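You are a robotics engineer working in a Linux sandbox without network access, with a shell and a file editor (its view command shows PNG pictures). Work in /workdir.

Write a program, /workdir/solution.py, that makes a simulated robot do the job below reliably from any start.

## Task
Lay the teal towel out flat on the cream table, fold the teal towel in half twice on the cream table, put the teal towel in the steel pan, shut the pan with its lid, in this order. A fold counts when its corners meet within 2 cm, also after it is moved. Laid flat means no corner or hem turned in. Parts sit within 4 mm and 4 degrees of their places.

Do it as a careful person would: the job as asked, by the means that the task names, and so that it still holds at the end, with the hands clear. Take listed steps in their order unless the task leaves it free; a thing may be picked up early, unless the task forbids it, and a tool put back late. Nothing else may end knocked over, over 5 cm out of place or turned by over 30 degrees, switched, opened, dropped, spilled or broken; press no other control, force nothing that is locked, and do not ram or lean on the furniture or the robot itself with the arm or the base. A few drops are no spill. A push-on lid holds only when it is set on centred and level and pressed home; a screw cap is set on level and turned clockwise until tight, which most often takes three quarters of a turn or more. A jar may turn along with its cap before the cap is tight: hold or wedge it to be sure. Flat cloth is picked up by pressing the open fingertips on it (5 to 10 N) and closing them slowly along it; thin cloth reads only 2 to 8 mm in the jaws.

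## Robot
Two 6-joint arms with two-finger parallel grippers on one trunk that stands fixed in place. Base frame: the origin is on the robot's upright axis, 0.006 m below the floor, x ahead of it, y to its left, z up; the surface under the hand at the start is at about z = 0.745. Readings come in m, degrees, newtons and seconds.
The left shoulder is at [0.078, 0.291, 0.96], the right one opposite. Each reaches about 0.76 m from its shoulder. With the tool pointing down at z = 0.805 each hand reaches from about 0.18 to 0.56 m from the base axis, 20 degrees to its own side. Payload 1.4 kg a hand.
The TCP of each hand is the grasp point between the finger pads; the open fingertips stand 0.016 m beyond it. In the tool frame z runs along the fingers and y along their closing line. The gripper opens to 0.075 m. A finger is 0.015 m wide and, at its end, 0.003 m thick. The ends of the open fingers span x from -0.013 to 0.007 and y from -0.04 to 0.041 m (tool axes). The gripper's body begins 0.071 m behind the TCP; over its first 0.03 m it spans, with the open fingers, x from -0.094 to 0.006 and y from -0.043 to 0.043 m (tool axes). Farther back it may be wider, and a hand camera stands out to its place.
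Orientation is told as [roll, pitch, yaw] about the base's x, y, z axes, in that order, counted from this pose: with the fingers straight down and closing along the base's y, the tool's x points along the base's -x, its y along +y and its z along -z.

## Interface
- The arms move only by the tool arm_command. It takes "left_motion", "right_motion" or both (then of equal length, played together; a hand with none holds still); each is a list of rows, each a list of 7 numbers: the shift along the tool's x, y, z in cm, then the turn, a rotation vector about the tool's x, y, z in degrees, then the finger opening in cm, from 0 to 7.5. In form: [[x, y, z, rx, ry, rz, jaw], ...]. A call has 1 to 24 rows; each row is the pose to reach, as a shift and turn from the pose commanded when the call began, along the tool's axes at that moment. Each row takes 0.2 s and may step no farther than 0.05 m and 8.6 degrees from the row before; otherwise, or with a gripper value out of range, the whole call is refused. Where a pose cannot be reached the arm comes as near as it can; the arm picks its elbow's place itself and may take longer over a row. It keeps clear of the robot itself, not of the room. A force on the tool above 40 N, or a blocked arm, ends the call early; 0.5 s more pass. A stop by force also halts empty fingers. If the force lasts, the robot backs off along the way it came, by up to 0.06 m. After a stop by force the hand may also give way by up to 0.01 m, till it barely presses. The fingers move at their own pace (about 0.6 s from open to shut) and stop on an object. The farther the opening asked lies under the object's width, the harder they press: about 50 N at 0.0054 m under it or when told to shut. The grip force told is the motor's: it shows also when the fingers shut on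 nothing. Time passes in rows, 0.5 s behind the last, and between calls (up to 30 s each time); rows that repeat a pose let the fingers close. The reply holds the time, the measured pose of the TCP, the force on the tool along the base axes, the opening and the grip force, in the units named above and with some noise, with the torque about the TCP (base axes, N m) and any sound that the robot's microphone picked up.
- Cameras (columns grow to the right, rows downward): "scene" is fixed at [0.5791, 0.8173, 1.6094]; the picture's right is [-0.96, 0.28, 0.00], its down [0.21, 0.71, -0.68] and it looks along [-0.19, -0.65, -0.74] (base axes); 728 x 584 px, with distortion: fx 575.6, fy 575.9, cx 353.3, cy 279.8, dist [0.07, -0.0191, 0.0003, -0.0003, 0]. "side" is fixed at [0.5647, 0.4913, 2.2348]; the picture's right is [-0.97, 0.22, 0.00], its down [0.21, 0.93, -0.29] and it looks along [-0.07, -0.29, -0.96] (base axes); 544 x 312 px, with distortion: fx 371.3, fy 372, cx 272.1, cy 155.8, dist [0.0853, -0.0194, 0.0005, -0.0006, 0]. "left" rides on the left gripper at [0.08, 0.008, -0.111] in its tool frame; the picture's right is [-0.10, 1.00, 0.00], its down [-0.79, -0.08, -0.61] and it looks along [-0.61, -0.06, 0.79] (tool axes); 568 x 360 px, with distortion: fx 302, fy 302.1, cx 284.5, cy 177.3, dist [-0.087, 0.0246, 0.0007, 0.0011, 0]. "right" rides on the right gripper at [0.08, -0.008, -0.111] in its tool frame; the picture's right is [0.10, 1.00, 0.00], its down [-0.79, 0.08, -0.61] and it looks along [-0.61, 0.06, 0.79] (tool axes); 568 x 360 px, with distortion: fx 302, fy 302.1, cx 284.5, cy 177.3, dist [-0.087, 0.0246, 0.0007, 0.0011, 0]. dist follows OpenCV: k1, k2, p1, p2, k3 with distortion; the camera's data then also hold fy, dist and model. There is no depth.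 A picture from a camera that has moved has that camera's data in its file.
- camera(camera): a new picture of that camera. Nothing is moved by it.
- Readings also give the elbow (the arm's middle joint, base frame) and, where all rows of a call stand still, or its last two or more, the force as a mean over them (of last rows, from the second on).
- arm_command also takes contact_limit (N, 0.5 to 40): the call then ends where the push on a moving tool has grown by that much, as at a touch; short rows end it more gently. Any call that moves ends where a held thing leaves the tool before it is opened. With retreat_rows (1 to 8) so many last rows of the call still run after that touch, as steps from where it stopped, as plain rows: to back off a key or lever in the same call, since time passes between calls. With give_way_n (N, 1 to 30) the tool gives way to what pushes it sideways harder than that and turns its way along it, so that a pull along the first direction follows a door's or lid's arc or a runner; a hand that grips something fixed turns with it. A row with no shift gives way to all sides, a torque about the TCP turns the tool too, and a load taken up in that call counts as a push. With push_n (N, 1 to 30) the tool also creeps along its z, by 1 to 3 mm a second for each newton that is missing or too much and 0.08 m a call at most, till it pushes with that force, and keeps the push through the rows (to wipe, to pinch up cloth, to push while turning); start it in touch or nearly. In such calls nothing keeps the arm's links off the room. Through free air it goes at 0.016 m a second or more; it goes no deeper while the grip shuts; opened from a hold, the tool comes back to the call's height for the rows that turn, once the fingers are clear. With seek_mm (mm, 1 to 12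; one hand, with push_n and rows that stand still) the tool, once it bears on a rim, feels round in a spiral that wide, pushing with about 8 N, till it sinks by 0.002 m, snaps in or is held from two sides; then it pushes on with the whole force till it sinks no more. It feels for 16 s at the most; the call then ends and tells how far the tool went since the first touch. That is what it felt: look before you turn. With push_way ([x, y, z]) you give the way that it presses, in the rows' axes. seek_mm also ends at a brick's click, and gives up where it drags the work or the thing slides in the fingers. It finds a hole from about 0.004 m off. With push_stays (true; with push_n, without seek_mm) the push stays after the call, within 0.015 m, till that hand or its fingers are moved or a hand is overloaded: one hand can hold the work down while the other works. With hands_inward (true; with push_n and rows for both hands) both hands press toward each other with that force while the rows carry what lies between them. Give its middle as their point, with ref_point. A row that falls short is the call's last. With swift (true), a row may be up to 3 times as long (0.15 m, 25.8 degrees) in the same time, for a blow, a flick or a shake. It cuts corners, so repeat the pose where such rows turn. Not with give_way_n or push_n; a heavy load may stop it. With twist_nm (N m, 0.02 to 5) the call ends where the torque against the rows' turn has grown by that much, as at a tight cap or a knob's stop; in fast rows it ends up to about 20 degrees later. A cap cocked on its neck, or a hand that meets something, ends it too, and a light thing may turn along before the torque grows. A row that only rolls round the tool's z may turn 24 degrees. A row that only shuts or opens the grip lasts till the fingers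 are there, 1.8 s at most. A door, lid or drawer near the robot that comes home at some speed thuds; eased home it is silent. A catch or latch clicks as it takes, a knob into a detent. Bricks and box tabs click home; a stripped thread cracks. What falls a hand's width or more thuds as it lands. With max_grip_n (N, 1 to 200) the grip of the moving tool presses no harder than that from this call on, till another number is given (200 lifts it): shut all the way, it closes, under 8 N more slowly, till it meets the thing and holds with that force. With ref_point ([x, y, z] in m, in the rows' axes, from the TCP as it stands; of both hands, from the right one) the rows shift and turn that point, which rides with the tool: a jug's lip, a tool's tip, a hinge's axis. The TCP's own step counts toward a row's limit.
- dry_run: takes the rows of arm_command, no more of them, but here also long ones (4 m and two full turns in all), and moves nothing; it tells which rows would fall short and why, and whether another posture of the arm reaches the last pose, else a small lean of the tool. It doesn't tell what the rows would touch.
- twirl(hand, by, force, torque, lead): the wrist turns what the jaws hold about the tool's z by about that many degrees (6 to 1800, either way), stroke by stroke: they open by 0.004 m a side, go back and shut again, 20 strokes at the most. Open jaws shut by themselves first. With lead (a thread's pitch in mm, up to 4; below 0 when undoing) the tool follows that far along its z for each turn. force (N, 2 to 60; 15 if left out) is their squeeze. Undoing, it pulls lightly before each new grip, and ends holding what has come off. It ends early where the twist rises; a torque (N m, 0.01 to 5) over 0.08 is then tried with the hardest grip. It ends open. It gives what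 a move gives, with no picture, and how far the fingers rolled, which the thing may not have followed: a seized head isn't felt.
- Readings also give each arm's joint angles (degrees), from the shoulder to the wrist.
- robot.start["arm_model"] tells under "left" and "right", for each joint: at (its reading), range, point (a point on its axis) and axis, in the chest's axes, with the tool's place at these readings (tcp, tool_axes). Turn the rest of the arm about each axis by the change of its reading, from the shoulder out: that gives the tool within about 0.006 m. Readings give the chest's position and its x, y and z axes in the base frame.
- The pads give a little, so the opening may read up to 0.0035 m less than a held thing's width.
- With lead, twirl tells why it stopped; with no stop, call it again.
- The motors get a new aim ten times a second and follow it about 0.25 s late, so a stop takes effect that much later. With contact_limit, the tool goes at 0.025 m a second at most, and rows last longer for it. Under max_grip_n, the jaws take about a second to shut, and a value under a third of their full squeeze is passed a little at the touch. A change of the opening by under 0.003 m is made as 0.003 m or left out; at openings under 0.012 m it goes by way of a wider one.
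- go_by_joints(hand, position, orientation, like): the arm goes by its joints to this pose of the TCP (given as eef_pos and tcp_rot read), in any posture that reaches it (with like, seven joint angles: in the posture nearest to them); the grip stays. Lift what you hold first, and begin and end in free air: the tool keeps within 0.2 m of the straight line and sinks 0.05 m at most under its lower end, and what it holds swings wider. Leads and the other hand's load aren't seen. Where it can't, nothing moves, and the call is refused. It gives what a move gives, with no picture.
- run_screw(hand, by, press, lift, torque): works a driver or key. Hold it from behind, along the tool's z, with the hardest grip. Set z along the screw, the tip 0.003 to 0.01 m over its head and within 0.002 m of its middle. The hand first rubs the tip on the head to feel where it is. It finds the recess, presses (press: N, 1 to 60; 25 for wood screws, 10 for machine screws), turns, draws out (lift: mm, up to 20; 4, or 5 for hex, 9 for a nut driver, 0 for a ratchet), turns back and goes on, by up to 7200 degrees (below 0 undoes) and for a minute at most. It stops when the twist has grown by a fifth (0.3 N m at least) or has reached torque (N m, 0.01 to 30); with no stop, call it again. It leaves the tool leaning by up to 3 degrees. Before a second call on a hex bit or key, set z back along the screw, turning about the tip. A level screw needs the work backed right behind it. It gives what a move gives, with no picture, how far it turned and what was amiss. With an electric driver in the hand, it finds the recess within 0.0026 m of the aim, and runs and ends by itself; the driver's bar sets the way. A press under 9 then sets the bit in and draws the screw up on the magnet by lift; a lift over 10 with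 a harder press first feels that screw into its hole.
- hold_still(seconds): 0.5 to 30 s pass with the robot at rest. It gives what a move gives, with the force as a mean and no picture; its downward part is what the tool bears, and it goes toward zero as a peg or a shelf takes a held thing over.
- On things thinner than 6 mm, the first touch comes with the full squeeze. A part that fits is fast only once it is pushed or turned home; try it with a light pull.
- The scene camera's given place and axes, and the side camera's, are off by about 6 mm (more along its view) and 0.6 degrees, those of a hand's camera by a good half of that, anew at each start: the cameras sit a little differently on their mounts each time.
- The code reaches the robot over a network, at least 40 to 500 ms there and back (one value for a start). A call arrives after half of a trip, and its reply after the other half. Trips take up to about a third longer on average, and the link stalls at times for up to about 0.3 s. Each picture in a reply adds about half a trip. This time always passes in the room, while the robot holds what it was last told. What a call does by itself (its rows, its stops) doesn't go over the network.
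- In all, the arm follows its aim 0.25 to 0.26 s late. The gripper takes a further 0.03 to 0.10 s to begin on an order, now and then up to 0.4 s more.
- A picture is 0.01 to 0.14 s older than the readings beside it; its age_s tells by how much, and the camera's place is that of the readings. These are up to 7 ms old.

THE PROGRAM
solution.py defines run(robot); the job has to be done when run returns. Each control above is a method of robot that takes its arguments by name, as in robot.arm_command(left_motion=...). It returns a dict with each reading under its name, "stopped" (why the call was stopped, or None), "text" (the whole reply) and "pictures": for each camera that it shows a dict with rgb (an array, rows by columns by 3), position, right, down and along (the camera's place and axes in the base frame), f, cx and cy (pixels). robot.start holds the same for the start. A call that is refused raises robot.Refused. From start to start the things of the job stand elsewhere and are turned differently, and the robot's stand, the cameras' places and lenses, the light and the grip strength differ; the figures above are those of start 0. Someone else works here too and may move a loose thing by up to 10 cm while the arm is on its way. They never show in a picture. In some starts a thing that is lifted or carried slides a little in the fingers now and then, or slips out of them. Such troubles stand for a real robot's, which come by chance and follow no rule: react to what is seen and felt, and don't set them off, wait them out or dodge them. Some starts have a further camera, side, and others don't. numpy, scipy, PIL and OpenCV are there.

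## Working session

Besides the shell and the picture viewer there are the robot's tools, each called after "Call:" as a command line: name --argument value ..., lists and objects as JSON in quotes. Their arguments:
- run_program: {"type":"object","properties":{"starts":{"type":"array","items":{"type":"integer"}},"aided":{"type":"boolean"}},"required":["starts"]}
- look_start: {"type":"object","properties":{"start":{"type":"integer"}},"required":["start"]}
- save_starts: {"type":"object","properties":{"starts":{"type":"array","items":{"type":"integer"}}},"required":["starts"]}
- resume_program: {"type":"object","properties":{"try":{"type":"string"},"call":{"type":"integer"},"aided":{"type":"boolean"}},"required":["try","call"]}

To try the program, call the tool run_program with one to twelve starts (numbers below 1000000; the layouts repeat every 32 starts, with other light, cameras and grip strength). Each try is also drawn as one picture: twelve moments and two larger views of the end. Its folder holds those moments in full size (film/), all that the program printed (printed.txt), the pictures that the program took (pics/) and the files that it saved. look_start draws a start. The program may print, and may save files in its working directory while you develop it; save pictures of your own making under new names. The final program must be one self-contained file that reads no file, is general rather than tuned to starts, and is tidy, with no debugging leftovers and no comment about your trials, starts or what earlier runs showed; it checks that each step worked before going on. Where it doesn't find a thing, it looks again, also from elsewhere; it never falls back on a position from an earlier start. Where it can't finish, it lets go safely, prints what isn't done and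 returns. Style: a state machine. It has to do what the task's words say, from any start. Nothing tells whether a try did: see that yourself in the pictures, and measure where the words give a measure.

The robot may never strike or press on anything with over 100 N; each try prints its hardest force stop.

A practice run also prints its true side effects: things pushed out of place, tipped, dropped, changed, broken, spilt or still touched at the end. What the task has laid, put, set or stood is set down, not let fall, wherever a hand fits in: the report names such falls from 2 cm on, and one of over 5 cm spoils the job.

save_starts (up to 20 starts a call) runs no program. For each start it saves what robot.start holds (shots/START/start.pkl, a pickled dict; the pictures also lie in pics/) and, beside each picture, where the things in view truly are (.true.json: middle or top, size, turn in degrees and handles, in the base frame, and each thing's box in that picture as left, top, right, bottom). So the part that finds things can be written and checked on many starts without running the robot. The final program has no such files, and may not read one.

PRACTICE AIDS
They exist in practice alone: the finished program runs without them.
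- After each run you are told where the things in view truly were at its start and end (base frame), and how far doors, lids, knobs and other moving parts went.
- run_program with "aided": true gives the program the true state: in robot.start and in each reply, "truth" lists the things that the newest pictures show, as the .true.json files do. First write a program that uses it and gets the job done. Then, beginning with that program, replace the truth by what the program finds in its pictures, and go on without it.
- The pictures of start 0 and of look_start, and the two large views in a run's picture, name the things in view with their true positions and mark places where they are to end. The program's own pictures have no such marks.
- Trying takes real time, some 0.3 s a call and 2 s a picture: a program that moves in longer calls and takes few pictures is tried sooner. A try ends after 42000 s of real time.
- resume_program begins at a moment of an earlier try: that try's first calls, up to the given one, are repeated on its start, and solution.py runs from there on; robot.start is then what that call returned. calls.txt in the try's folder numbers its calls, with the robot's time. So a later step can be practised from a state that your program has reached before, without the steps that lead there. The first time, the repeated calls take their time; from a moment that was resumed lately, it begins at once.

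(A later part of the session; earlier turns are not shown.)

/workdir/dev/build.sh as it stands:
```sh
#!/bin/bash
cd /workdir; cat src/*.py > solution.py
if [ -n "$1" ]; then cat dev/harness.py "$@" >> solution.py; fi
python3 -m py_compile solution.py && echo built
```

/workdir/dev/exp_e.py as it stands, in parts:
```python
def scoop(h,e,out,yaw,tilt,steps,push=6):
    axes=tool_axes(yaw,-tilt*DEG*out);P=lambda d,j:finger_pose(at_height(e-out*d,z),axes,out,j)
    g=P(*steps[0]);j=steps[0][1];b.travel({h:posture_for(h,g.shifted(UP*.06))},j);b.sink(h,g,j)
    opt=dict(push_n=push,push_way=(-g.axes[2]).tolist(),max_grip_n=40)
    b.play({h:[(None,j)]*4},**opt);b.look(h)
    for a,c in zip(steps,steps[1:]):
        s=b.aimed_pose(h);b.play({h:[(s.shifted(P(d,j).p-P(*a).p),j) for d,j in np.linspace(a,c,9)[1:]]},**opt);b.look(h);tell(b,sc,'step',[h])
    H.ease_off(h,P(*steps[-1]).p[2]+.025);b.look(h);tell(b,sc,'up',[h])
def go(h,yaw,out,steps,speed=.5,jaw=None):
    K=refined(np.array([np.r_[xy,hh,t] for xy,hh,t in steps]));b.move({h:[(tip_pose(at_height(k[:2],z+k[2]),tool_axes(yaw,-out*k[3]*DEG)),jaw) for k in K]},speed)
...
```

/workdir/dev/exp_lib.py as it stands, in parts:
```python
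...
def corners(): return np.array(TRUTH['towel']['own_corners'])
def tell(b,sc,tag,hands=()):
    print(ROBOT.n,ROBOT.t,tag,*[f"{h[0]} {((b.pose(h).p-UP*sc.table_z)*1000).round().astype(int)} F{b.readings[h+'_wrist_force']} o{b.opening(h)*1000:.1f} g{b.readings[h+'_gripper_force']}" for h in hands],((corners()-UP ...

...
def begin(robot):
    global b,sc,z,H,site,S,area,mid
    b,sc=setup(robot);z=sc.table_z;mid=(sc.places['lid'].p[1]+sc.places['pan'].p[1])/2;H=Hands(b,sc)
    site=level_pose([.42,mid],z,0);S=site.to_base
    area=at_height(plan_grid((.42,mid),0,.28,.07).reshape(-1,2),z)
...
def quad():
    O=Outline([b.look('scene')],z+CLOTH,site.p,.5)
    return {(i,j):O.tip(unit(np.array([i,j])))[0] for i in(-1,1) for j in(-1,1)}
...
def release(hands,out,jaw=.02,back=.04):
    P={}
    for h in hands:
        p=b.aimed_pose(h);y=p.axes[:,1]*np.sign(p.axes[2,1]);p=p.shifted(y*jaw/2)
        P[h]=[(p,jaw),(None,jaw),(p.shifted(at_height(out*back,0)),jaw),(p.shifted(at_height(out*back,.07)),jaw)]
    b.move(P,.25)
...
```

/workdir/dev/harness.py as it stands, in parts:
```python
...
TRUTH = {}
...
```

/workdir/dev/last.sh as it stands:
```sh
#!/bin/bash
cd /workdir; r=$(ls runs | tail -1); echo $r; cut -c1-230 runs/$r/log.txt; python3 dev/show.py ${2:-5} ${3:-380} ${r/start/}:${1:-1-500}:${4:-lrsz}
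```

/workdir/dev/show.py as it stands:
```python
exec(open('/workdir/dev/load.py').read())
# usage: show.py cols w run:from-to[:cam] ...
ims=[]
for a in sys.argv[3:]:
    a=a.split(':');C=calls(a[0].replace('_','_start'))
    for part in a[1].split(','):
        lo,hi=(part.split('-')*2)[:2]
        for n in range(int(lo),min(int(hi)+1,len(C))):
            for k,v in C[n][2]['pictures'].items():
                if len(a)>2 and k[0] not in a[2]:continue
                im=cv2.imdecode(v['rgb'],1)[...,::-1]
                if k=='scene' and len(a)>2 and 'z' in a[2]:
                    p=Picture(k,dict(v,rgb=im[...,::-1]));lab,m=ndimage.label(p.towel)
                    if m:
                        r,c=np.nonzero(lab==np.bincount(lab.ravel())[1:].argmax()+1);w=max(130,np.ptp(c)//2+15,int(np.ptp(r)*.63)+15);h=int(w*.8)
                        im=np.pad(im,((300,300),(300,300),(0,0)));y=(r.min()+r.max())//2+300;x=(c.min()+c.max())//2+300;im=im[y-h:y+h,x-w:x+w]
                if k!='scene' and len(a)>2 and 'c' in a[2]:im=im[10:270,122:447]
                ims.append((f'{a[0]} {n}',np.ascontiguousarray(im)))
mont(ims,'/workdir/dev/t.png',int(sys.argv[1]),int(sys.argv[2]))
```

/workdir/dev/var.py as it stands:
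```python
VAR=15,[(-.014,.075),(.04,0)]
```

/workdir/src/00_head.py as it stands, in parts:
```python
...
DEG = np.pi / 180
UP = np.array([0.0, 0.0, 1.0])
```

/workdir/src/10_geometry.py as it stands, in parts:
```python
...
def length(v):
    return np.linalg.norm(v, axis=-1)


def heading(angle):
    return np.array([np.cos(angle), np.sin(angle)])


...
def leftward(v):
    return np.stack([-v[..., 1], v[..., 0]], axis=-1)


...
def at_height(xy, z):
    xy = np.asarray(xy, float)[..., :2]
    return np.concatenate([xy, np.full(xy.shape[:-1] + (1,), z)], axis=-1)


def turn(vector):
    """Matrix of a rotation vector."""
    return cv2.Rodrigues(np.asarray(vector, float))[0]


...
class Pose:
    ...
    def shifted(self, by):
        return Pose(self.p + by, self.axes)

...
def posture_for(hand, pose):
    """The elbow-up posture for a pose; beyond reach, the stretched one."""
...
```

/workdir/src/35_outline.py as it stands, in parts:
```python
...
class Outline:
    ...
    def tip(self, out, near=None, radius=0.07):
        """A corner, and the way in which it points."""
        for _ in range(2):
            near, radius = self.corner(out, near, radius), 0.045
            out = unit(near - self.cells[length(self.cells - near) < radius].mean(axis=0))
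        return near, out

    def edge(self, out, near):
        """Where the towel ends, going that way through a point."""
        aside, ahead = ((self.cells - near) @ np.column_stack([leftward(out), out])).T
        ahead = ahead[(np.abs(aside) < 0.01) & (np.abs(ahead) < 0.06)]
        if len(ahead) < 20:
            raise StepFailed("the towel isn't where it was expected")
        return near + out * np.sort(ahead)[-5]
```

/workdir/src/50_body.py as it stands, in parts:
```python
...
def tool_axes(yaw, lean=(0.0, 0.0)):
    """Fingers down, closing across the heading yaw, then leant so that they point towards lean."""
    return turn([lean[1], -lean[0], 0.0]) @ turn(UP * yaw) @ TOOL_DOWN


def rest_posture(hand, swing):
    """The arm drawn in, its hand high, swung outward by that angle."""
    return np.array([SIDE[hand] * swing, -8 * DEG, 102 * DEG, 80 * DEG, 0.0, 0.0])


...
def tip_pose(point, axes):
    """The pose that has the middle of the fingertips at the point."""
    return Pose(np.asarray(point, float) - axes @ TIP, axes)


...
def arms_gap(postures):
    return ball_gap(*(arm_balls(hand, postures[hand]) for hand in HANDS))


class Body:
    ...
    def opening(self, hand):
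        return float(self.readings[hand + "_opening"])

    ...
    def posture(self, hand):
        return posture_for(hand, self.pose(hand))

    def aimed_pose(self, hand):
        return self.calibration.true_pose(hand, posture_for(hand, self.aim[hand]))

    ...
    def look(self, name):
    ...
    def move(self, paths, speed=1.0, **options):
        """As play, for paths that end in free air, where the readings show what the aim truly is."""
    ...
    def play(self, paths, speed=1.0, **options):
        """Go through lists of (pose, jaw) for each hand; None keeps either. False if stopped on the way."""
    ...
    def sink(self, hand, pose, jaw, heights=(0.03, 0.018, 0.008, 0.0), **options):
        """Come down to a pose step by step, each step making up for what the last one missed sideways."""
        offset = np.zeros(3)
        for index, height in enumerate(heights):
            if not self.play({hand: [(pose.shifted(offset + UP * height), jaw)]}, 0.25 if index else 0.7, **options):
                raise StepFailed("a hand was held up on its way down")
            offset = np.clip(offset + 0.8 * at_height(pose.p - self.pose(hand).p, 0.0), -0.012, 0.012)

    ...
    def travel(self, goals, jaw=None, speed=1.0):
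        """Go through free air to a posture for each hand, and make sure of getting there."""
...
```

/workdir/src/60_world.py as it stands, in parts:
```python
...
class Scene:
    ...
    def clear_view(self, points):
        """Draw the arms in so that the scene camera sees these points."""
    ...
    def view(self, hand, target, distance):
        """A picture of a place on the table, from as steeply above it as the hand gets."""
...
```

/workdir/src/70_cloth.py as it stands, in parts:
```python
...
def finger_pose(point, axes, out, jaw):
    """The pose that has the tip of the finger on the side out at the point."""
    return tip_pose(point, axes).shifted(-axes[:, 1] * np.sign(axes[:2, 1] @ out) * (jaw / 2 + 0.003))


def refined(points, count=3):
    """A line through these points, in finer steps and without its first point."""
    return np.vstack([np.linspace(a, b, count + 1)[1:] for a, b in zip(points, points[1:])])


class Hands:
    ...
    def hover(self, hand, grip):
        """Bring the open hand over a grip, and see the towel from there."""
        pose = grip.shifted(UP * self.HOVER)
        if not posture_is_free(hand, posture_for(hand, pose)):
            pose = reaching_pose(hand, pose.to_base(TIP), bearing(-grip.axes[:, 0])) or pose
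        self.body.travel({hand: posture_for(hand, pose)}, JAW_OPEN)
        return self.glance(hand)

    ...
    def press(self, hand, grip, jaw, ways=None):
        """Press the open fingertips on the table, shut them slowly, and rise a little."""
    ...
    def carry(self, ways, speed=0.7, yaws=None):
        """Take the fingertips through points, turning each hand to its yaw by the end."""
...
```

View /workdir/dev/t.png

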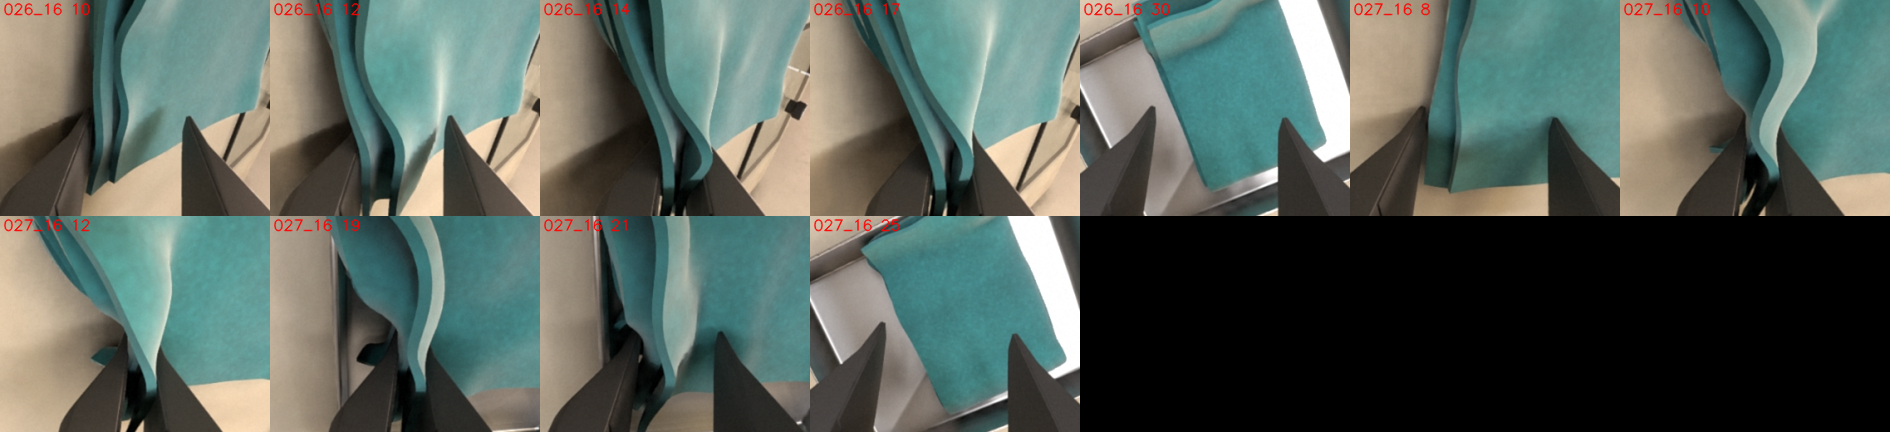

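```bash
cd /workdir; sed '/^@logged/,$d' dev/exp_e.py > dev/exp_f.py; cat >> dev/exp_f.py <<'E'
@logged
def run(robot):
    begin(robot);h='left';out=np.array([0,1.]);e=np.array([.355,.26])
    for tilt,steps,end in VAR:
        e=H.hover(h,tip_pose(at_height(e,z),tool_axes(0))).edge(out,e);print(tilt,steps,end,e)
        scoop(h,e,out,0,tilt,steps);a=b.tip(h)[:2];c=np.array([a[0],.14])
        go(h,0,out,[(a,.025,tilt),(a-out*.02,.12,tilt*.6),(c,.26,0)]);b.look('scene');tell(b,sc,'hang',[h])
        go(h,0,out,[(c,.26,0),(c-out*.11,.23,0),(c-out*.10,.19,0),(c-out*.04,.15,end*.4),(c+out*.04,.08,end*.8),(c+out*.09,.02,end)]);b.look(h);tell(b,sc,'down',[h])
        release([h],out,.04,.035*end/40);tell(b,sc,'laid');e=np.array([.355,.26])
    sc.clear_view(area);quad()
E
echo "VAR=[(35,[(-.012,.06),(.018,.045),(.028,0)],30),(20,[(-.012,.06),(.02,0)],20),(20,[(-.012,.06),(.02,0)],0)]" > dev/var.py; dev/build.sh dev/state.py dev/exp_lib.py dev/var.py dev/exp_f.py
```

```text
built
```

Call:
resume_program --try "023_start16" --call 241 --aided true

```text
start 16: the program ran to its end; ended at 446 s after 62 calls; force stops 0; side effects: none; picture: runs/028_start16/film.png
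truly, at the start (base frame, m): teal towel middle [0.424, -0.037, 0.768], its own corners [[0.522, -0.009, 0.749], [0.395, -0.115, 0.747], [0.477, -0.102, 0.764], [0.356, 0.097, 0.748]], 25% lying open; cream table top [0.504, -0.022, 0.745], turned -89.0 degrees; steel pan top [0.384, -0.343, 0.749], turned 87.0 degrees; steel pan middle [0.384, -0.343, 0.775], turned 87.0 degrees; clear pan lid middle [0.496, 0.428, 0.765], turned -89.0 degrees
truly, at the end (base frame, m): teal towel middle [0.359, 0.154, 0.757], its own corners [[0.444, 0.068, 0.753], [0.414, 0.054, 0.747], [0.427, 0.042, 0.752], [0.412, 0.032, 0.761]], 27% lying open; cream table top [0.504, -0.022, 0.745], turned -89.0 degrees; steel pan top [0.343, -0.43, 0.749], turned 88.0 degrees; steel pan middle [0.343, -0.43, 0.775], turned 88.0 degrees; clear pan lid middle [0.496, 0.428, 0.765], turned -89.0 degrees
```

```bash
cd /workdir && dev/last.sh 1-500 8 240 lrszc | grep -v step
```

```text
028_start16
35 [(-0.012, 0.06), (0.018, 0.045), (0.028, 0)] 30 [0.355 0.267]
16 380.2 up l [355 237  39] F[0.4, 0.4, -0.8] o8.8 g36.9 [[412, 46, 23], [417, 48, 2], [423, 46, 8], [417, 30, 15]] 0.25
18 383.9 hang l [357 134 274] F[-3.8, 2.5, -2.9] o8.8 g37.0 [[433, 116, 82], [405, 155, 49], [416, 139, 47], [415, 118, 46]] 0.07
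21 390.5 down l [356 237  37] F[-0.1, -0.9, 1.4] o8.6 g36.4 [[429, 45, 26], [408, 39, 2], [418, 26, 7], [412, 16, 16]] 0.25
22 393.6 laid [[429, 45, 26], [408, 39, 2], [418, 26, 7], [412, 16, 16]] 0.27
20 [(-0.012, 0.06), (0.02, 0)] 20 [0.355 0.252]
35 405.4 up l [351 228  36] F[0.4, 0.5, -0.7] o9.2 g39.2 [[429, 55, 26], [408, 47, 2], [418, 34, 7], [411, 25, 17]] 0.24
37 409.0 hang l [352 135 275] F[-3.4, 4.2, -3.0] o9.0 g38.9 [[429, 120, 100], [388, 151, 56], [405, 142, 59], [401, 113, 60]] 0.08
40 415.7 down l [353 240  37] F[0.4, -1.3, 2.4] o9.0 g38.3 [[426, 63, 14], [397, 54, 2], [410, 43, 7], [397, 34, 16]] 0.25
41 418.6 laid [[426, 63, 14], [397, 54, 2], [410, 43, 7], [397, 34, 16]] 0.27
20 [(-0.012, 0.06), (0.02, 0)] 0 [0.355 0.277]
54 430.0 up l [355 258  38] F[0.8, 0.1, -0.5] o9.0 g38.6 [[430, 84, 13], [401, 67, 2], [415, 57, 7], [401, 51, 17]] 0.25
56 433.6 hang l [358 139 273] F[-5.4, 3.3, -4.9] o8.9 g38.1 [[456, 136, 105], [415, 163, 50], [424, 156, 56], [422, 125, 57]] 0.08
59 440.3 down l [358 231  39] F[-0.3, -1.0, 1.2] o8.8 g38.2 [[444, 68, 8], [414, 54, 2], [427, 42, 7], [411, 33, 17]] 0.24
60 442.9 laid [[444, 68, 8], [414, 54, 2], [427, 42, 7], [412, 32, 16]] 0.27
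real 256 cpu 1
```

View /workdir/dev/t.png

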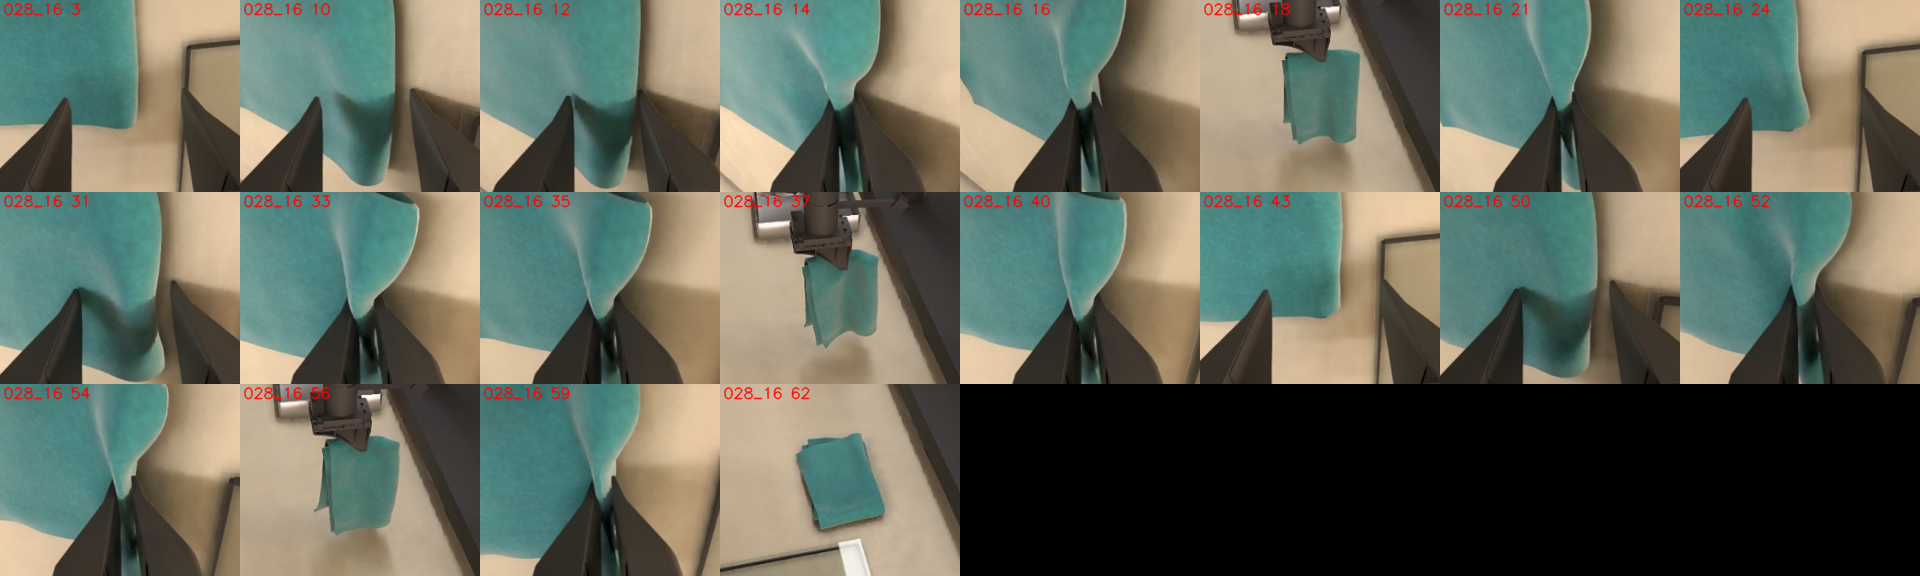

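```bash
cd /workdir; sed '/^@logged/,$d' dev/exp_e.py > dev/exp_f.py; cat >> dev/exp_f.py <<'E'
@logged
def run(robot):
    begin(robot);h='left';out=np.array([-1.,0]);e=np.array([.28,.075])
    axes=turn([0,-20*DEG,0])@tool_axes(-np.pi/2,np.array([0,-22*DEG]))
    P=lambda d,j:finger_pose(at_height(e-out*d,z),axes,out,j)
    e=H.hover(h,P(-.012,.06)).edge(out,e);print(e)
    H.press(h,P(-.012,.06),.06,P(.02,0).p-P(-.012,.06).p);b.look(h);tell(b,sc,'up',[h])
    b.move({h:[(P(.03,0).shifted(UP*.06),0)]},.4);tell(b,sc,'lifted',[h])
    r='right';o2=np.array([0,-1.]);e2=np.array([e[0]+.07,.048]);ax=tool_axes(0,-50*DEG*o2);R=lambda d,j,up=.002:finger_pose(at_height(e2-o2*d,z+up),ax,o2,j)
    print('gap',arms_gap({h:posture_for(h,P(.02,0)),r:posture_for(r,R(.03,.07))}),arms_gap({h:b.posture(h),r:posture_for(r,R(.03,.07))}))
    b.travel({r:posture_for(r,R(-.05,.07,.05))},.07);b.sink(r,R(-.03,.07),.07);b.look(r);b.play({r:[(R(.03,.07),.07)]},.2);b.look(r);b.look('scene');tell(b,sc,'under',[r])
    b.move({h:[(P(.02,0).shifted(UP*.012),0)]},.4);b.move({h:[(P(-.005,.05).shifted(UP*.012),.05),(None,.05)]},.25);b.look(r);tell(b,sc,'open',[r])
    b.move({h:[(P(-.005,.05).shifted(np.array([0,.03,.06])),.05),(P(-.005,.05).shifted(np.array([0,.12,.1])),.05)]},.5);b.travel({h:rest_posture(h,20*DEG)})
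    b.play({r:[(R(.03,j,.004),j) for j in np.linspace(.07,0,9)[1:]]},max_grip_n=40);b.look(r);tell(b,sc,'shut',[r])
    h=r;out=o2;a=b.tip(h)[:2];c=np.array(TRUTH['pan']['centre'][:2]);tilt=50
    go(h,0,out,[(a,.01,tilt),(a+out*.02,.12,tilt*.8),(a+out*.08,.24,15),(c-out*.16,.27,0)]);b.look('scene');b.look(h);tell(b,sc,'hang',[h])
    go(h,0,out,[(c-out*.16,.27,0),(c-out*.06,.29,0),(c-out*.11,.20,0),(c-out*.05,.15,0),(c+out*.03,.08,10),(c+out*.07,.02,20)]);b.look(h);tell(b,sc,'down',[h])
    b.move({h:[(b.aimed_pose(h).shifted(at_height(out*.01,.006)),.045),(None,.045)]},.25);b.look(h);H.carry({h:[b.tip(h)+UP*.12]})
    sc.view(h,c,.3);tell(b,sc,'laid')
E
dev/build.sh dev/state.py dev/exp_lib.py dev/exp_f.py
```

```text
built
```

Call:
resume_program --try "023_start16" --call 241 --aided true

```text
start 16: the program ran to its end; ended at 417 s after 39 calls; force stops 0; side effects: none; picture: runs/029_start16/film.png
truly, at the start (base frame, m): teal towel middle [0.424, -0.037, 0.768], its own corners [[0.522, -0.009, 0.749], [0.395, -0.115, 0.747], [0.477, -0.102, 0.764], [0.356, 0.097, 0.748]], 25% lying open; cream table top [0.504, -0.022, 0.745], turned -89.0 degrees; steel pan top [0.384, -0.343, 0.749], turned 87.0 degrees; steel pan middle [0.384, -0.343, 0.775], turned 87.0 degrees; clear pan lid middle [0.496, 0.428, 0.765], turned -89.0 degrees
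truly, at the end (base frame, m): teal towel middle [0.337, -0.456, 0.765], its own corners [[0.392, -0.538, 0.817], [0.372, -0.546, 0.751], [0.391, -0.547, 0.756], [0.384, -0.547, 0.777]], 23% lying open; cream table top [0.504, -0.022, 0.745], turned -89.0 degrees; steel pan top [0.341, -0.437, 0.749], turned 87.0 degrees; steel pan middle [0.341, -0.437, 0.775], turned 87.0 degrees; clear pan lid middle [0.496, 0.428, 0.765], turned -89.0 degrees
```

```bash
cd /workdir && dev/last.sh 1-500 5 380 lrsz
```

```text
029_start16
[0.278 0.075]
11 378.2 up l [311  72  44] F[-0.7, -0.2, -1.6] o8.0 g38.4 [[411, 42, 28], [423, 47, 2], [429, 45, 8], [424, 29, 16]] 0.24
12 379.3 lifted l [306  80  72] F[0.3, -0.3, -0.9] o8.0 g38.3 [[391, 36, 21], [404, 40, 2], [408, 37, 8], [399, 22, 14]] 0.23
gap -0.007896733905937186 0.007728307118473891
21 387.6 under r [344  89  42] F[-1.8, -2.7, 1.6] o69.8 g0.1 [[397, 46, 33], [401, 64, 3], [403, 59, 7], [391, 56, 2]] 0.21
24 389.9 open r [344  89  42] F[-1.6, -1.1, 0.7] o69.8 g0.2 [[391, 46, 46], [397, 58, 2], [400, 54, 6], [390, 55, 5]] 0.24
28 398.1 shut r [344  74  24] F[2.2, 3.1, 0.0] o15.5 g35.9 [[397, 42, 48], [392, 60, 2], [396, 54, 5], [385, 58, 4]] 0.25
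31 403.6 hang r [ 342 -265  282] F[-1.4, 1.2, -1.7] o10.8 g33.7 [[392, -260, 324], [375, -294, 246], [381, -297, 266], [376, -283, 277]] 0.07
34 411.0 down r [ 340 -513   43] F[-1.0, 2.5, 2.3] o11.0 g34.5 [[395, -525, 83], [375, -537, 6], [383, -539, 18], [380, -529, 33]] 0.22
39 416.8 laid [[392, -538, 72], [372, -546, 6], [391, -547, 11], [384, -547, 32]] 0.23
real 167 cpu 1
```

View /workdir/dev/t.png

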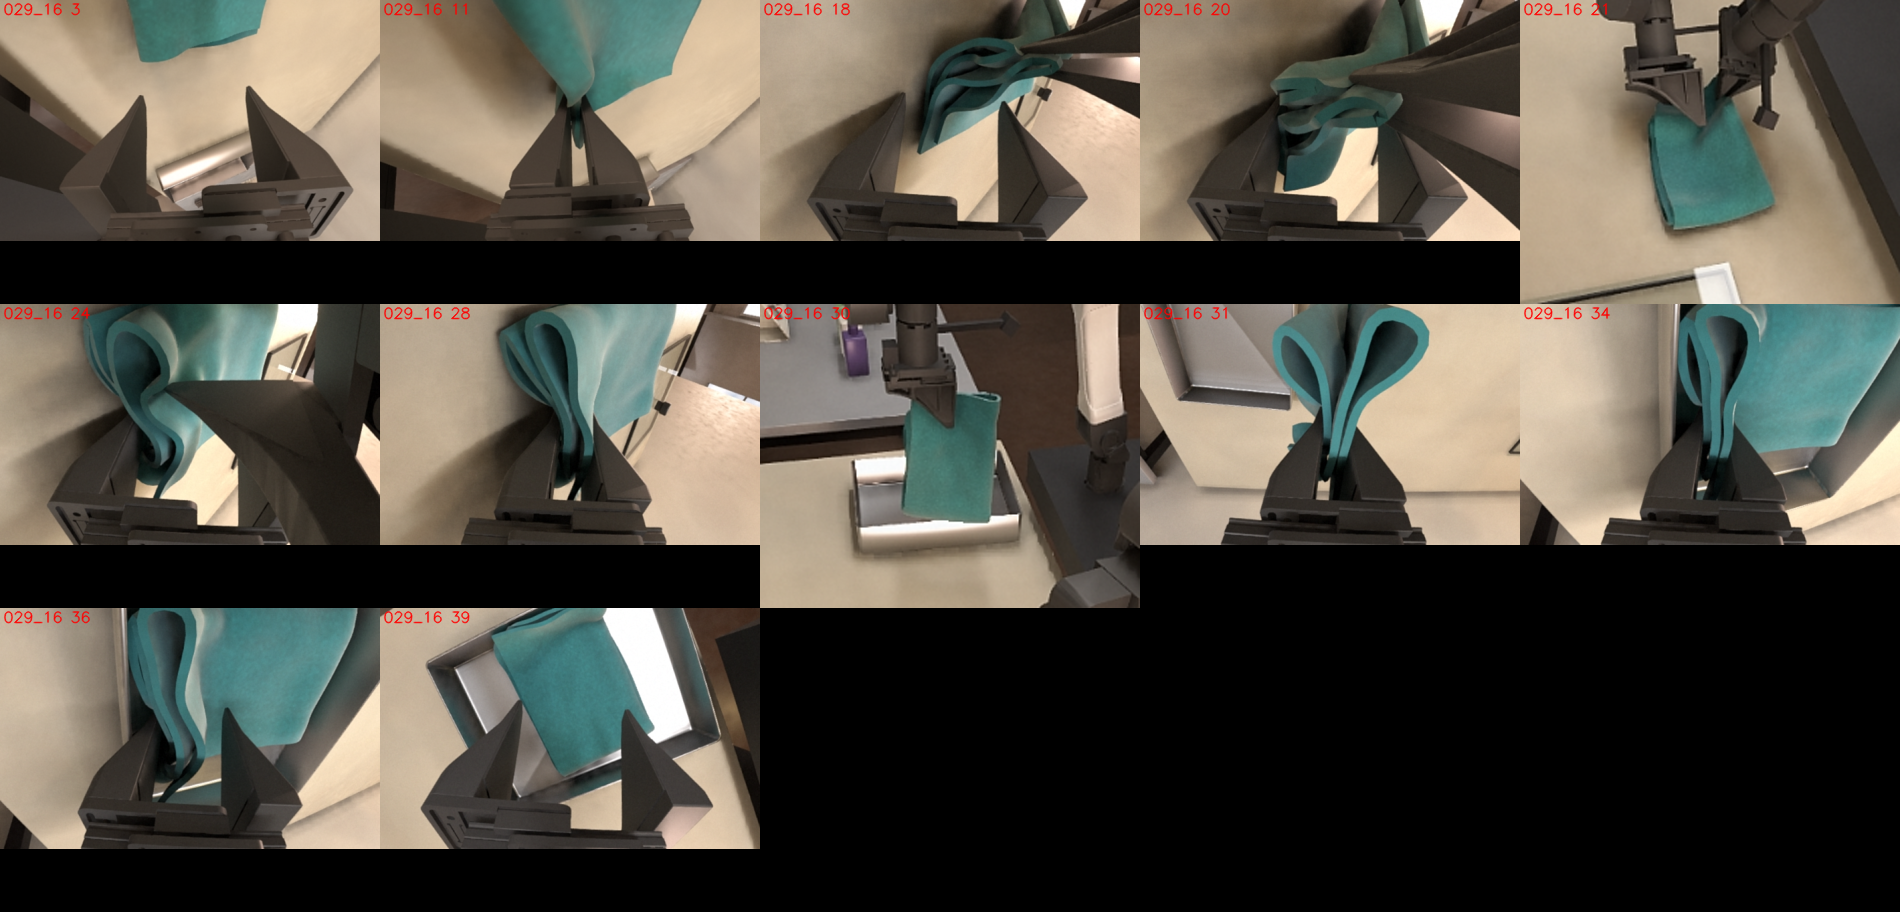

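```bash
cd /workdir && sed '/^@logged/,$d' dev/exp_e.py > dev/exp_f.py; cat >> dev/exp_f.py <<'E'
def rel(tag):
    c=corners()[[1,2,3,0]];d=length(c[:,None,:2]-c[None,:,:2]).max();print('   ##',ROBOT.n,tag,((c-np.r_[c[:,:2].mean(0),z])*1000).round().astype(int).tolist(),'gap',round(d*1000))
@logged
def run(robot):
    global tell
    tell=lambda b,sc,tag,hs=():rel(tag+str([b.opening(h) for h in hs])) if tag!='step' else 0
    begin(robot);h='right';out=np.array([0,-1.]);tilt,steps=VAR;b.look('scene');rel('start')
    for k in range(2):
        e=corners()[1,:2]-[.046,0]
        scoop(h,e,out,0,tilt,steps);a=b.tip(h)[:2];c=np.array([.365,.11])
        go(h,0,out,[(a,.025,tilt),(a,.12,tilt*.7),(c,.25,0)]);b.look(h);tell(b,sc,'hang',[h])
        go(h,0,out,[(c,.25,0),(c-out*.06,.22,-20),(c-out*.06,.19,-20),(c-out*.01,.15,-10),(c+out*.06,.08,10),(c+out*.10,.012,25)]);b.look(h);tell(b,sc,'down',[h])
        release([h],out,.045,.03);b.look(h);tell(b,sc,'laid')
    c=corners()[:,:2];k=np.array([c[:,0].max(),c[:,1].min()])
    for o,v,yaw,half in ((out,np.array([-1.,0]),0,.004),(np.array([1.,0]),-out,np.pi/2,.004)):
        P=lambda d,up:tip_pose(at_height(k+v*.018+o*(half-d),z+up),tool_axes(yaw))
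        b.travel({h:posture_for(h,P(-.012,.06))},0.);b.sink(h,P(-.012,.002),0.);b.play({h:[(P(.012,.002),0.),(P(-.012,.002),0.)]},.15);b.move({h:[(P(-.012,.06),0.)]});b.look(h);rel('pat')
    sc.view(h,k,.25)
E
echo "VAR=45,[(-.018,.055),(.01,.055),(.04,.045),(.04,0)]" > dev/var.py; dev/build.sh dev/state.py dev/exp_lib.py dev/var.py dev/exp_f.py
```

```text
built
```

Call:
resume_program --try "023_start16" --call 241 --aided true

```text
start 16: the program ran to its end; ended at 382 s after 18 calls; force stops 0; side effects: face towel is still touched; picture: runs/030_start16/film.png
truly, at the start (base frame, m): teal towel middle [0.424, -0.037, 0.768], its own corners [[0.522, -0.009, 0.749], [0.395, -0.115, 0.747], [0.477, -0.102, 0.764], [0.356, 0.097, 0.748]], 25% lying open; cream table top [0.504, -0.022, 0.745], turned -89.0 degrees; steel pan top [0.384, -0.343, 0.749], turned 87.0 degrees; steel pan middle [0.384, -0.343, 0.775], turned 87.0 degrees; clear pan lid middle [0.496, 0.428, 0.765], turned -89.0 degrees
truly, at the end (base frame, m): teal towel middle [0.358, 0.156, 0.76], its own corners [[0.411, 0.066, 0.81], [0.413, 0.089, 0.755], [0.42, 0.082, 0.764], [0.42, 0.069, 0.79]], 24% lying open; cream table top [0.504, -0.022, 0.745], turned -89.0 degrees; steel pan top [0.343, -0.43, 0.749], turned 88.0 degrees; steel pan middle [0.343, -0.43, 0.775], turned 88.0 degrees; clear pan lid middle [0.496, 0.428, 0.765], turned -89.0 degrees
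File "solution.py", line 753, in play
    end = start if pose is None else self.as_read(hand, pose)
                                     ~~~~~~~~~~~~^^^^^^^^^^^^
  File "solution.py", line 720, in as_read
    raise StepFailed("a place is out of reach")
<run_path>.StepFailed: a place is out of reach
```

```bash
cd /workdir && echo "VAR=28,[(-.014,.065),(.012,.05),(.034,0)]" > dev/var.py; dev/build.sh dev/state.py dev/exp_lib.py dev/var.py dev/exp_f.py
```

```text
built
```

Call:
resume_program --try "023_start16" --call 241 --aided true

```text
start 16: the program ran to its end; ended at 378 s after 15 calls; force stops 0; side effects: face towel is still touched; picture: runs/031_start16/film.png
truly, at the start (base frame, m): teal towel middle [0.424, -0.037, 0.768], its own corners [[0.522, -0.009, 0.749], [0.395, -0.115, 0.747], [0.477, -0.102, 0.764], [0.356, 0.097, 0.748]], 25% lying open; cream table top [0.504, -0.022, 0.745], turned -89.0 degrees; steel pan top [0.384, -0.343, 0.749], turned 87.0 degrees; steel pan middle [0.384, -0.343, 0.775], turned 87.0 degrees; clear pan lid middle [0.496, 0.428, 0.765], turned -89.0 degrees
truly, at the end (base frame, m): teal towel middle [0.361, 0.162, 0.758], its own corners [[0.413, 0.076, 0.801], [0.41, 0.066, 0.748], [0.421, 0.066, 0.758], [0.422, 0.07, 0.771]], 24% lying open; cream table top [0.504, -0.022, 0.745], turned -89.0 degrees; steel pan top [0.343, -0.43, 0.749], turned 88.0 degrees; steel pan middle [0.343, -0.43, 0.775], turned 88.0 degrees; clear pan lid middle [0.496, 0.428, 0.765], turned -89.0 degrees
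File "solution.py", line 753, in play
    end = start if pose is None else self.as_read(hand, pose)
                                     ~~~~~~~~~~~~^^^^^^^^^^^^
  File "solution.py", line 720, in as_read
    raise StepFailed("a place is out of reach")
<run_path>.StepFailed: a place is out of reach
```

```bash
cd /workdir && cat runs/030*/log.txt runs/031*/log.txt | cut -c1-200; python3 dev/show.py 10 190 030_16:1-99:lrc 031_16:1-99:lrc
```

```text
   ## 2 start [[-1, 6, 2], [6, 4, 8], [1, -12, 15], [-6, 3, 24]] gap 18
   ## 18 up[0.0151] [[-3, 12, 10], [4, 6, 19], [4, -7, 45], [-5, -10, 65]] gap 23
Traceback (most recent call last):
  File "solution.py", line 1139, in go
    ROBOT = Logged(robot); fn(ROBOT)
                           ~~^^^^^^^
  File "solution.py", line 1264, in run
    go(h,0,out,[(a,.025,tilt),(a,.12,tilt*.7),(c,.25,0)]);b.look(h);tell(b,sc,'hang',[h])
    ~~^^^^^^^^^^^^^^^^^^^^^^^^^^^^^^^^^^^^^^^^^^^^^^^^^^^
  File "solution.py", line 1253, in go
    K=refined(np.array([np.r_[xy,hh,t] for xy,hh,t in steps]));b.move({h:[(tip_pose(at_height(k[:2],z+k[2]),tool_axes(yaw,-out*k[3]*DEG)),jaw) for k in K]},speed)
                                                               ~~~~~~^^^^^^^^^^^^^^^^^^^^^^^^^^^^^^^^^^^^^^^^^^^^^^^^^^^^^^^^^^^^^^^^^^^^^^^^^^^^^^^^^^^^^^^^^^^^^
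  File "solution.py", line 738, in move
    done = self.play(paths, speed, **options)
  File "solution.py", line 753, in play
    end = start if pose is None else self.as_read(hand, pose)
                                     ~~~~~~~~~~~~^^^^^^^^^^^^
  File "solution.py", line 720, in as_read
    raise StepFailed("a place is out of reach")
<run_path>.StepFailed: a place is out of reach
real 36 cpu 1
   ## 2 start [[-1, 6, 2], [6, 4, 8], [1, -12, 15], [-6, 3, 24]] gap 18
   ## 15 up[0.0152] [[-7, -4, 3], [5, -4, 13], [6, 1, 26], [-4, 6, 56]] gap 13
Traceback (most recent call last):
  File "solution.py", line 1139, in go
    ROBOT = Logged(robot); fn(ROBOT)
                           ~~^^^^^^^
  File "solution.py", line 1264, in run
    go(h,0,out,[(a,.025,tilt),(a,.12,tilt*.7),(c,.25,0)]);b.look(h);tell(b,sc,'hang',[h])
    ~~^^^^^^^^^^^^^^^^^^^^^^^^^^^^^^^^^^^^^^^^^^^^^^^^^^^
  File "solution.py", line 1253, in go
    K=refined(np.array([np.r_[xy,hh,t] for xy,hh,t in steps]));b.move({h:[(tip_pose(at_height(k[:2],z+k[2]),tool_axes(yaw,-out*k[3]*DEG)),jaw) for k in K]},speed)
                                                               ~~~~~~^^^^^^^^^^^^^^^^^^^^^^^^^^^^^^^^^^^^^^^^^^^^^^^^^^^^^^^^^^^^^^^^^^^^^^^^^^^^^^^^^^^^^^^^^^^^^
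  File "solution.py", line 738, in move
    done = self.play(paths, speed, **options)
  File "solution.py", line 753, in play
    end = start if pose is None else self.as_read(hand, pose)
                                     ~~~~~~~~~~~~^^^^^^^^^^^^
  File "solution.py", line 720, in as_read
    raise StepFailed("a place is out of reach")
<run_path>.StepFailed: a place is out of reach
real 28 cpu 0
```

View /workdir/dev/t.png

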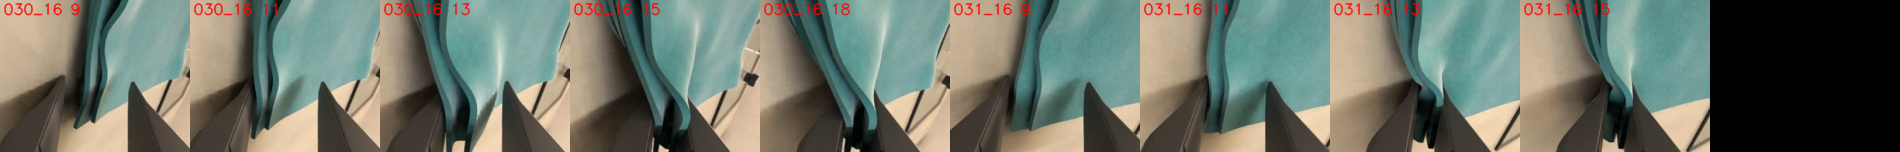

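```bash
cd /workdir && sed -i '/^@logged/,$d' dev/exp_f.py; cp dev/exp_f.py dev/exp_lib2.py; cat > dev/exp_f.py <<'E'
def goy(h,steps,speed=.5):
    K=refined(np.array([np.r_[xy,hh,t,y] for xy,hh,t,y in steps]));b.move({h:[(tip_pose(at_height(k[:2],z+k[2]),tool_axes(k[4]*DEG,leftward(heading(k[4]*DEG))*k[3]*DEG)),None) for k in K]},speed)
def to_pan(h,tilt):
    a=b.tip(h)[:2];c=np.array(TRUTH['pan']['centre'][:2]);Y=-92;out=-leftward(heading(Y*DEG));c=c+heading(Y*DEG)*.02
    goy(h,[(a,.025,tilt,0),(a-[0,.02],.12,tilt*.8,0),(a-[0,.08],.25,15,0),(c-out*.05,.28,0,Y)]);b.look(h);tell(b,sc,'hang',[h])
    goy(h,[(c-out*.05,.28,0,Y),(c-out*.13,.20,0,Y),(c-out*.07,.15,0,Y),(c-out*.0,.08,10,Y),(c+out*.055,.016,20,Y)]);b.look(h);tell(b,sc,'down',[h])
    b.move({h:[(b.aimed_pose(h).shifted(at_height(-out*.008,.007)),.04),(None,.04),(b.aimed_pose(h).shifted(at_height(out*.012,.007)),.04),(b.aimed_pose(h).shifted(at_height(out*.04,.06)),.04)]},.25);b.look(h);tell(b,sc,'laid')
    H.carry({h:[b.tip(h)+UP*.08]})
    c=corners()[:,:2];k=np.array([c[:,0].min(),c[:,1].min()])
    for o,v,yaw,half in ((out,np.array([0,1.]),Y*DEG,.004),):
        P=lambda d,up:tip_pose(at_height(k+v*.018+o*(half-d),z+.004+up),tool_axes(yaw))
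        b.travel({h:posture_for(h,P(-.008,.08))},0.);b.sink(h,P(-.008,.002),0.);b.play({h:[(P(.012,.002),0.),(P(-.008,.002),0.)]},.15);b.move({h:[(P(-.008,.08),0.)]});b.look(h);rel('pat')
    sc.view(h,k,.25)
@logged
def run(robot):
    global tell
    tell=lambda b,sc,tag,hs=():rel(tag+str([b.opening(h) for h in hs])) if tag!='step' else 0
    begin(robot);h='right';out=np.array([0,-1.]);tilt,steps=VAR;b.look('scene');rel('start')
    scoop(h,corners()[1,:2]-[.046,0],out,0,tilt,steps);to_pan(h,tilt)
E
echo "VAR=45,[(-.018,.055),(.01,.055),(.04,.045),(.04,0)]" > dev/var.py; dev/build.sh dev/state.py dev/exp_lib.py dev/exp_lib2.py dev/var.py dev/exp_f.py
```

```text
built
```

Call:
resume_program --try "023_start16" --call 241 --aided true

```text
start 16: the program ran to its end; ended at 411 s after 36 calls; force stops 2, the hardest at 40 N; side effects: none; picture: runs/032_start16/film.png
truly, at the start (base frame, m): teal towel middle [0.424, -0.037, 0.768], its own corners [[0.522, -0.009, 0.749], [0.395, -0.115, 0.747], [0.477, -0.102, 0.764], [0.356, 0.097, 0.748]], 25% lying open; cream table top [0.504, -0.022, 0.745], turned -89.0 degrees; steel pan top [0.384, -0.343, 0.749], turned 87.0 degrees; steel pan middle [0.384, -0.343, 0.775], turned 87.0 degrees; clear pan lid middle [0.496, 0.428, 0.765], turned -89.0 degrees
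truly, at the end (base frame, m): teal towel middle [0.357, -0.421, 0.764], its own corners [[0.252, -0.477, 0.778], [0.251, -0.468, 0.751], [0.256, -0.477, 0.755], [0.241, -0.473, 0.762]], 23% lying open; cream table top [0.504, -0.022, 0.745], turned -89.0 degrees; steel pan top [0.343, -0.43, 0.749], turned 88.0 degrees; steel pan middle [0.343, -0.43, 0.775], turned 88.0 degrees; clear pan lid middle [0.496, 0.428, 0.765], turned -89.0 degrees
```

```bash
cd /workdir && echo "VAR=28,[(-.014,.065),(.012,.05),(.03,0)]" > dev/var.py; dev/build.sh dev/state.py dev/exp_lib.py dev/exp_lib2.py dev/var.py dev/exp_f.py
```

```text
built
```

Call:
resume_program --try "023_start16" --call 241 --aided true

```text
start 16: the program ran to its end; ended at 408 s after 33 calls; force stops 0; side effects: none; picture: runs/033_start16/film.png
truly, at the start (base frame, m): teal towel middle [0.424, -0.037, 0.768], its own corners [[0.522, -0.009, 0.749], [0.395, -0.115, 0.747], [0.477, -0.102, 0.764], [0.356, 0.097, 0.748]], 25% lying open; cream table top [0.504, -0.022, 0.745], turned -89.0 degrees; steel pan top [0.384, -0.343, 0.749], turned 87.0 degrees; steel pan middle [0.384, -0.343, 0.775], turned 87.0 degrees; clear pan lid middle [0.496, 0.428, 0.765], turned -89.0 degrees
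truly, at the end (base frame, m): teal towel middle [0.367, -0.434, 0.761], its own corners [[0.259, -0.478, 0.779], [0.259, -0.472, 0.751], [0.27, -0.486, 0.753], [0.25, -0.477, 0.758]], 26% lying open; cream table top [0.504, -0.022, 0.745], turned -89.0 degrees; steel pan top [0.343, -0.43, 0.749], turned 88.0 degrees; steel pan middle [0.343, -0.43, 0.775], turned 88.0 degrees; clear pan lid middle [0.496, 0.428, 0.765], turned -89.0 degrees
```

```bash
cd /workdir && cat runs/032*/log.txt runs/033*/log.txt | grep -v "^ *[~^]" | cut -c1-200; python3 dev/show.py 8 240 032_16:17-99:lrc 033_16:14-99:lrc
```

```text
   ## 2 start [[-1, 6, 2], [6, 4, 8], [1, -12, 15], [-6, 3, 24]] gap 18
   STOP 10 stopped in row 8 (right hand): the force on the tool passed its limit at 40 N (the readings are from after the stop); the commanded pose is now the measured one
   STOP 12 stopped in row 8 (right hand): the force on the tool passed its limit at 40 N (the readings are from after the stop); the commanded pose is now the measured one
   ## 18 up[0.0139] [[-9, 1, 2], [5, 2, 20], [7, -2, 35], [-3, 0, 46]] gap 16
   ## 21 hang[0.0087] [[-17, 12, 290], [2, -2, 298], [5, -8, 317], [11, -1, 321]] gap 31
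   ## 23 down[0.0088] [[-14, 15, 19], [3, -2, 34], [3, -9, 53], [7, -2, 59]] gap 29
   ## 25 laid[] [[2, 6, 6], [8, -3, 11], [-12, 1, 19], [3, -4, 34]] gap 19
   ## 34 pat [[1, 6, 6], [6, -3, 10], [-9, 1, 17], [2, -3, 33]] gap 16
real 103 cpu 1
   ## 2 start [[-1, 6, 2], [6, 4, 8], [1, -12, 15], [-6, 3, 24]] gap 18
   ## 15 up[0.0086] [[-9, -5, 11], [6, -3, 18], [8, 5, 36], [-4, 1, 56]] gap 20
   ## 18 hang[0.008] [[-16, 13, 267], [-6, -5, 279], [9, -7, 289], [13, 0, 310]] gap 32
   ## 20 down[0.008] [[-10, 16, 19], [-3, -7, 15], [7, -8, 31], [5, -2, 54]] gap 29
   ## 22 laid[] [[0, 11, 6], [11, -8, 9], [-9, -2, 21], [-1, -3, 43]] gap 22
   ## 31 pat [[-1, 6, 6], [11, -8, 8], [-10, 1, 13], [-1, 0, 34]] gap 22
real 143 cpu 1
```

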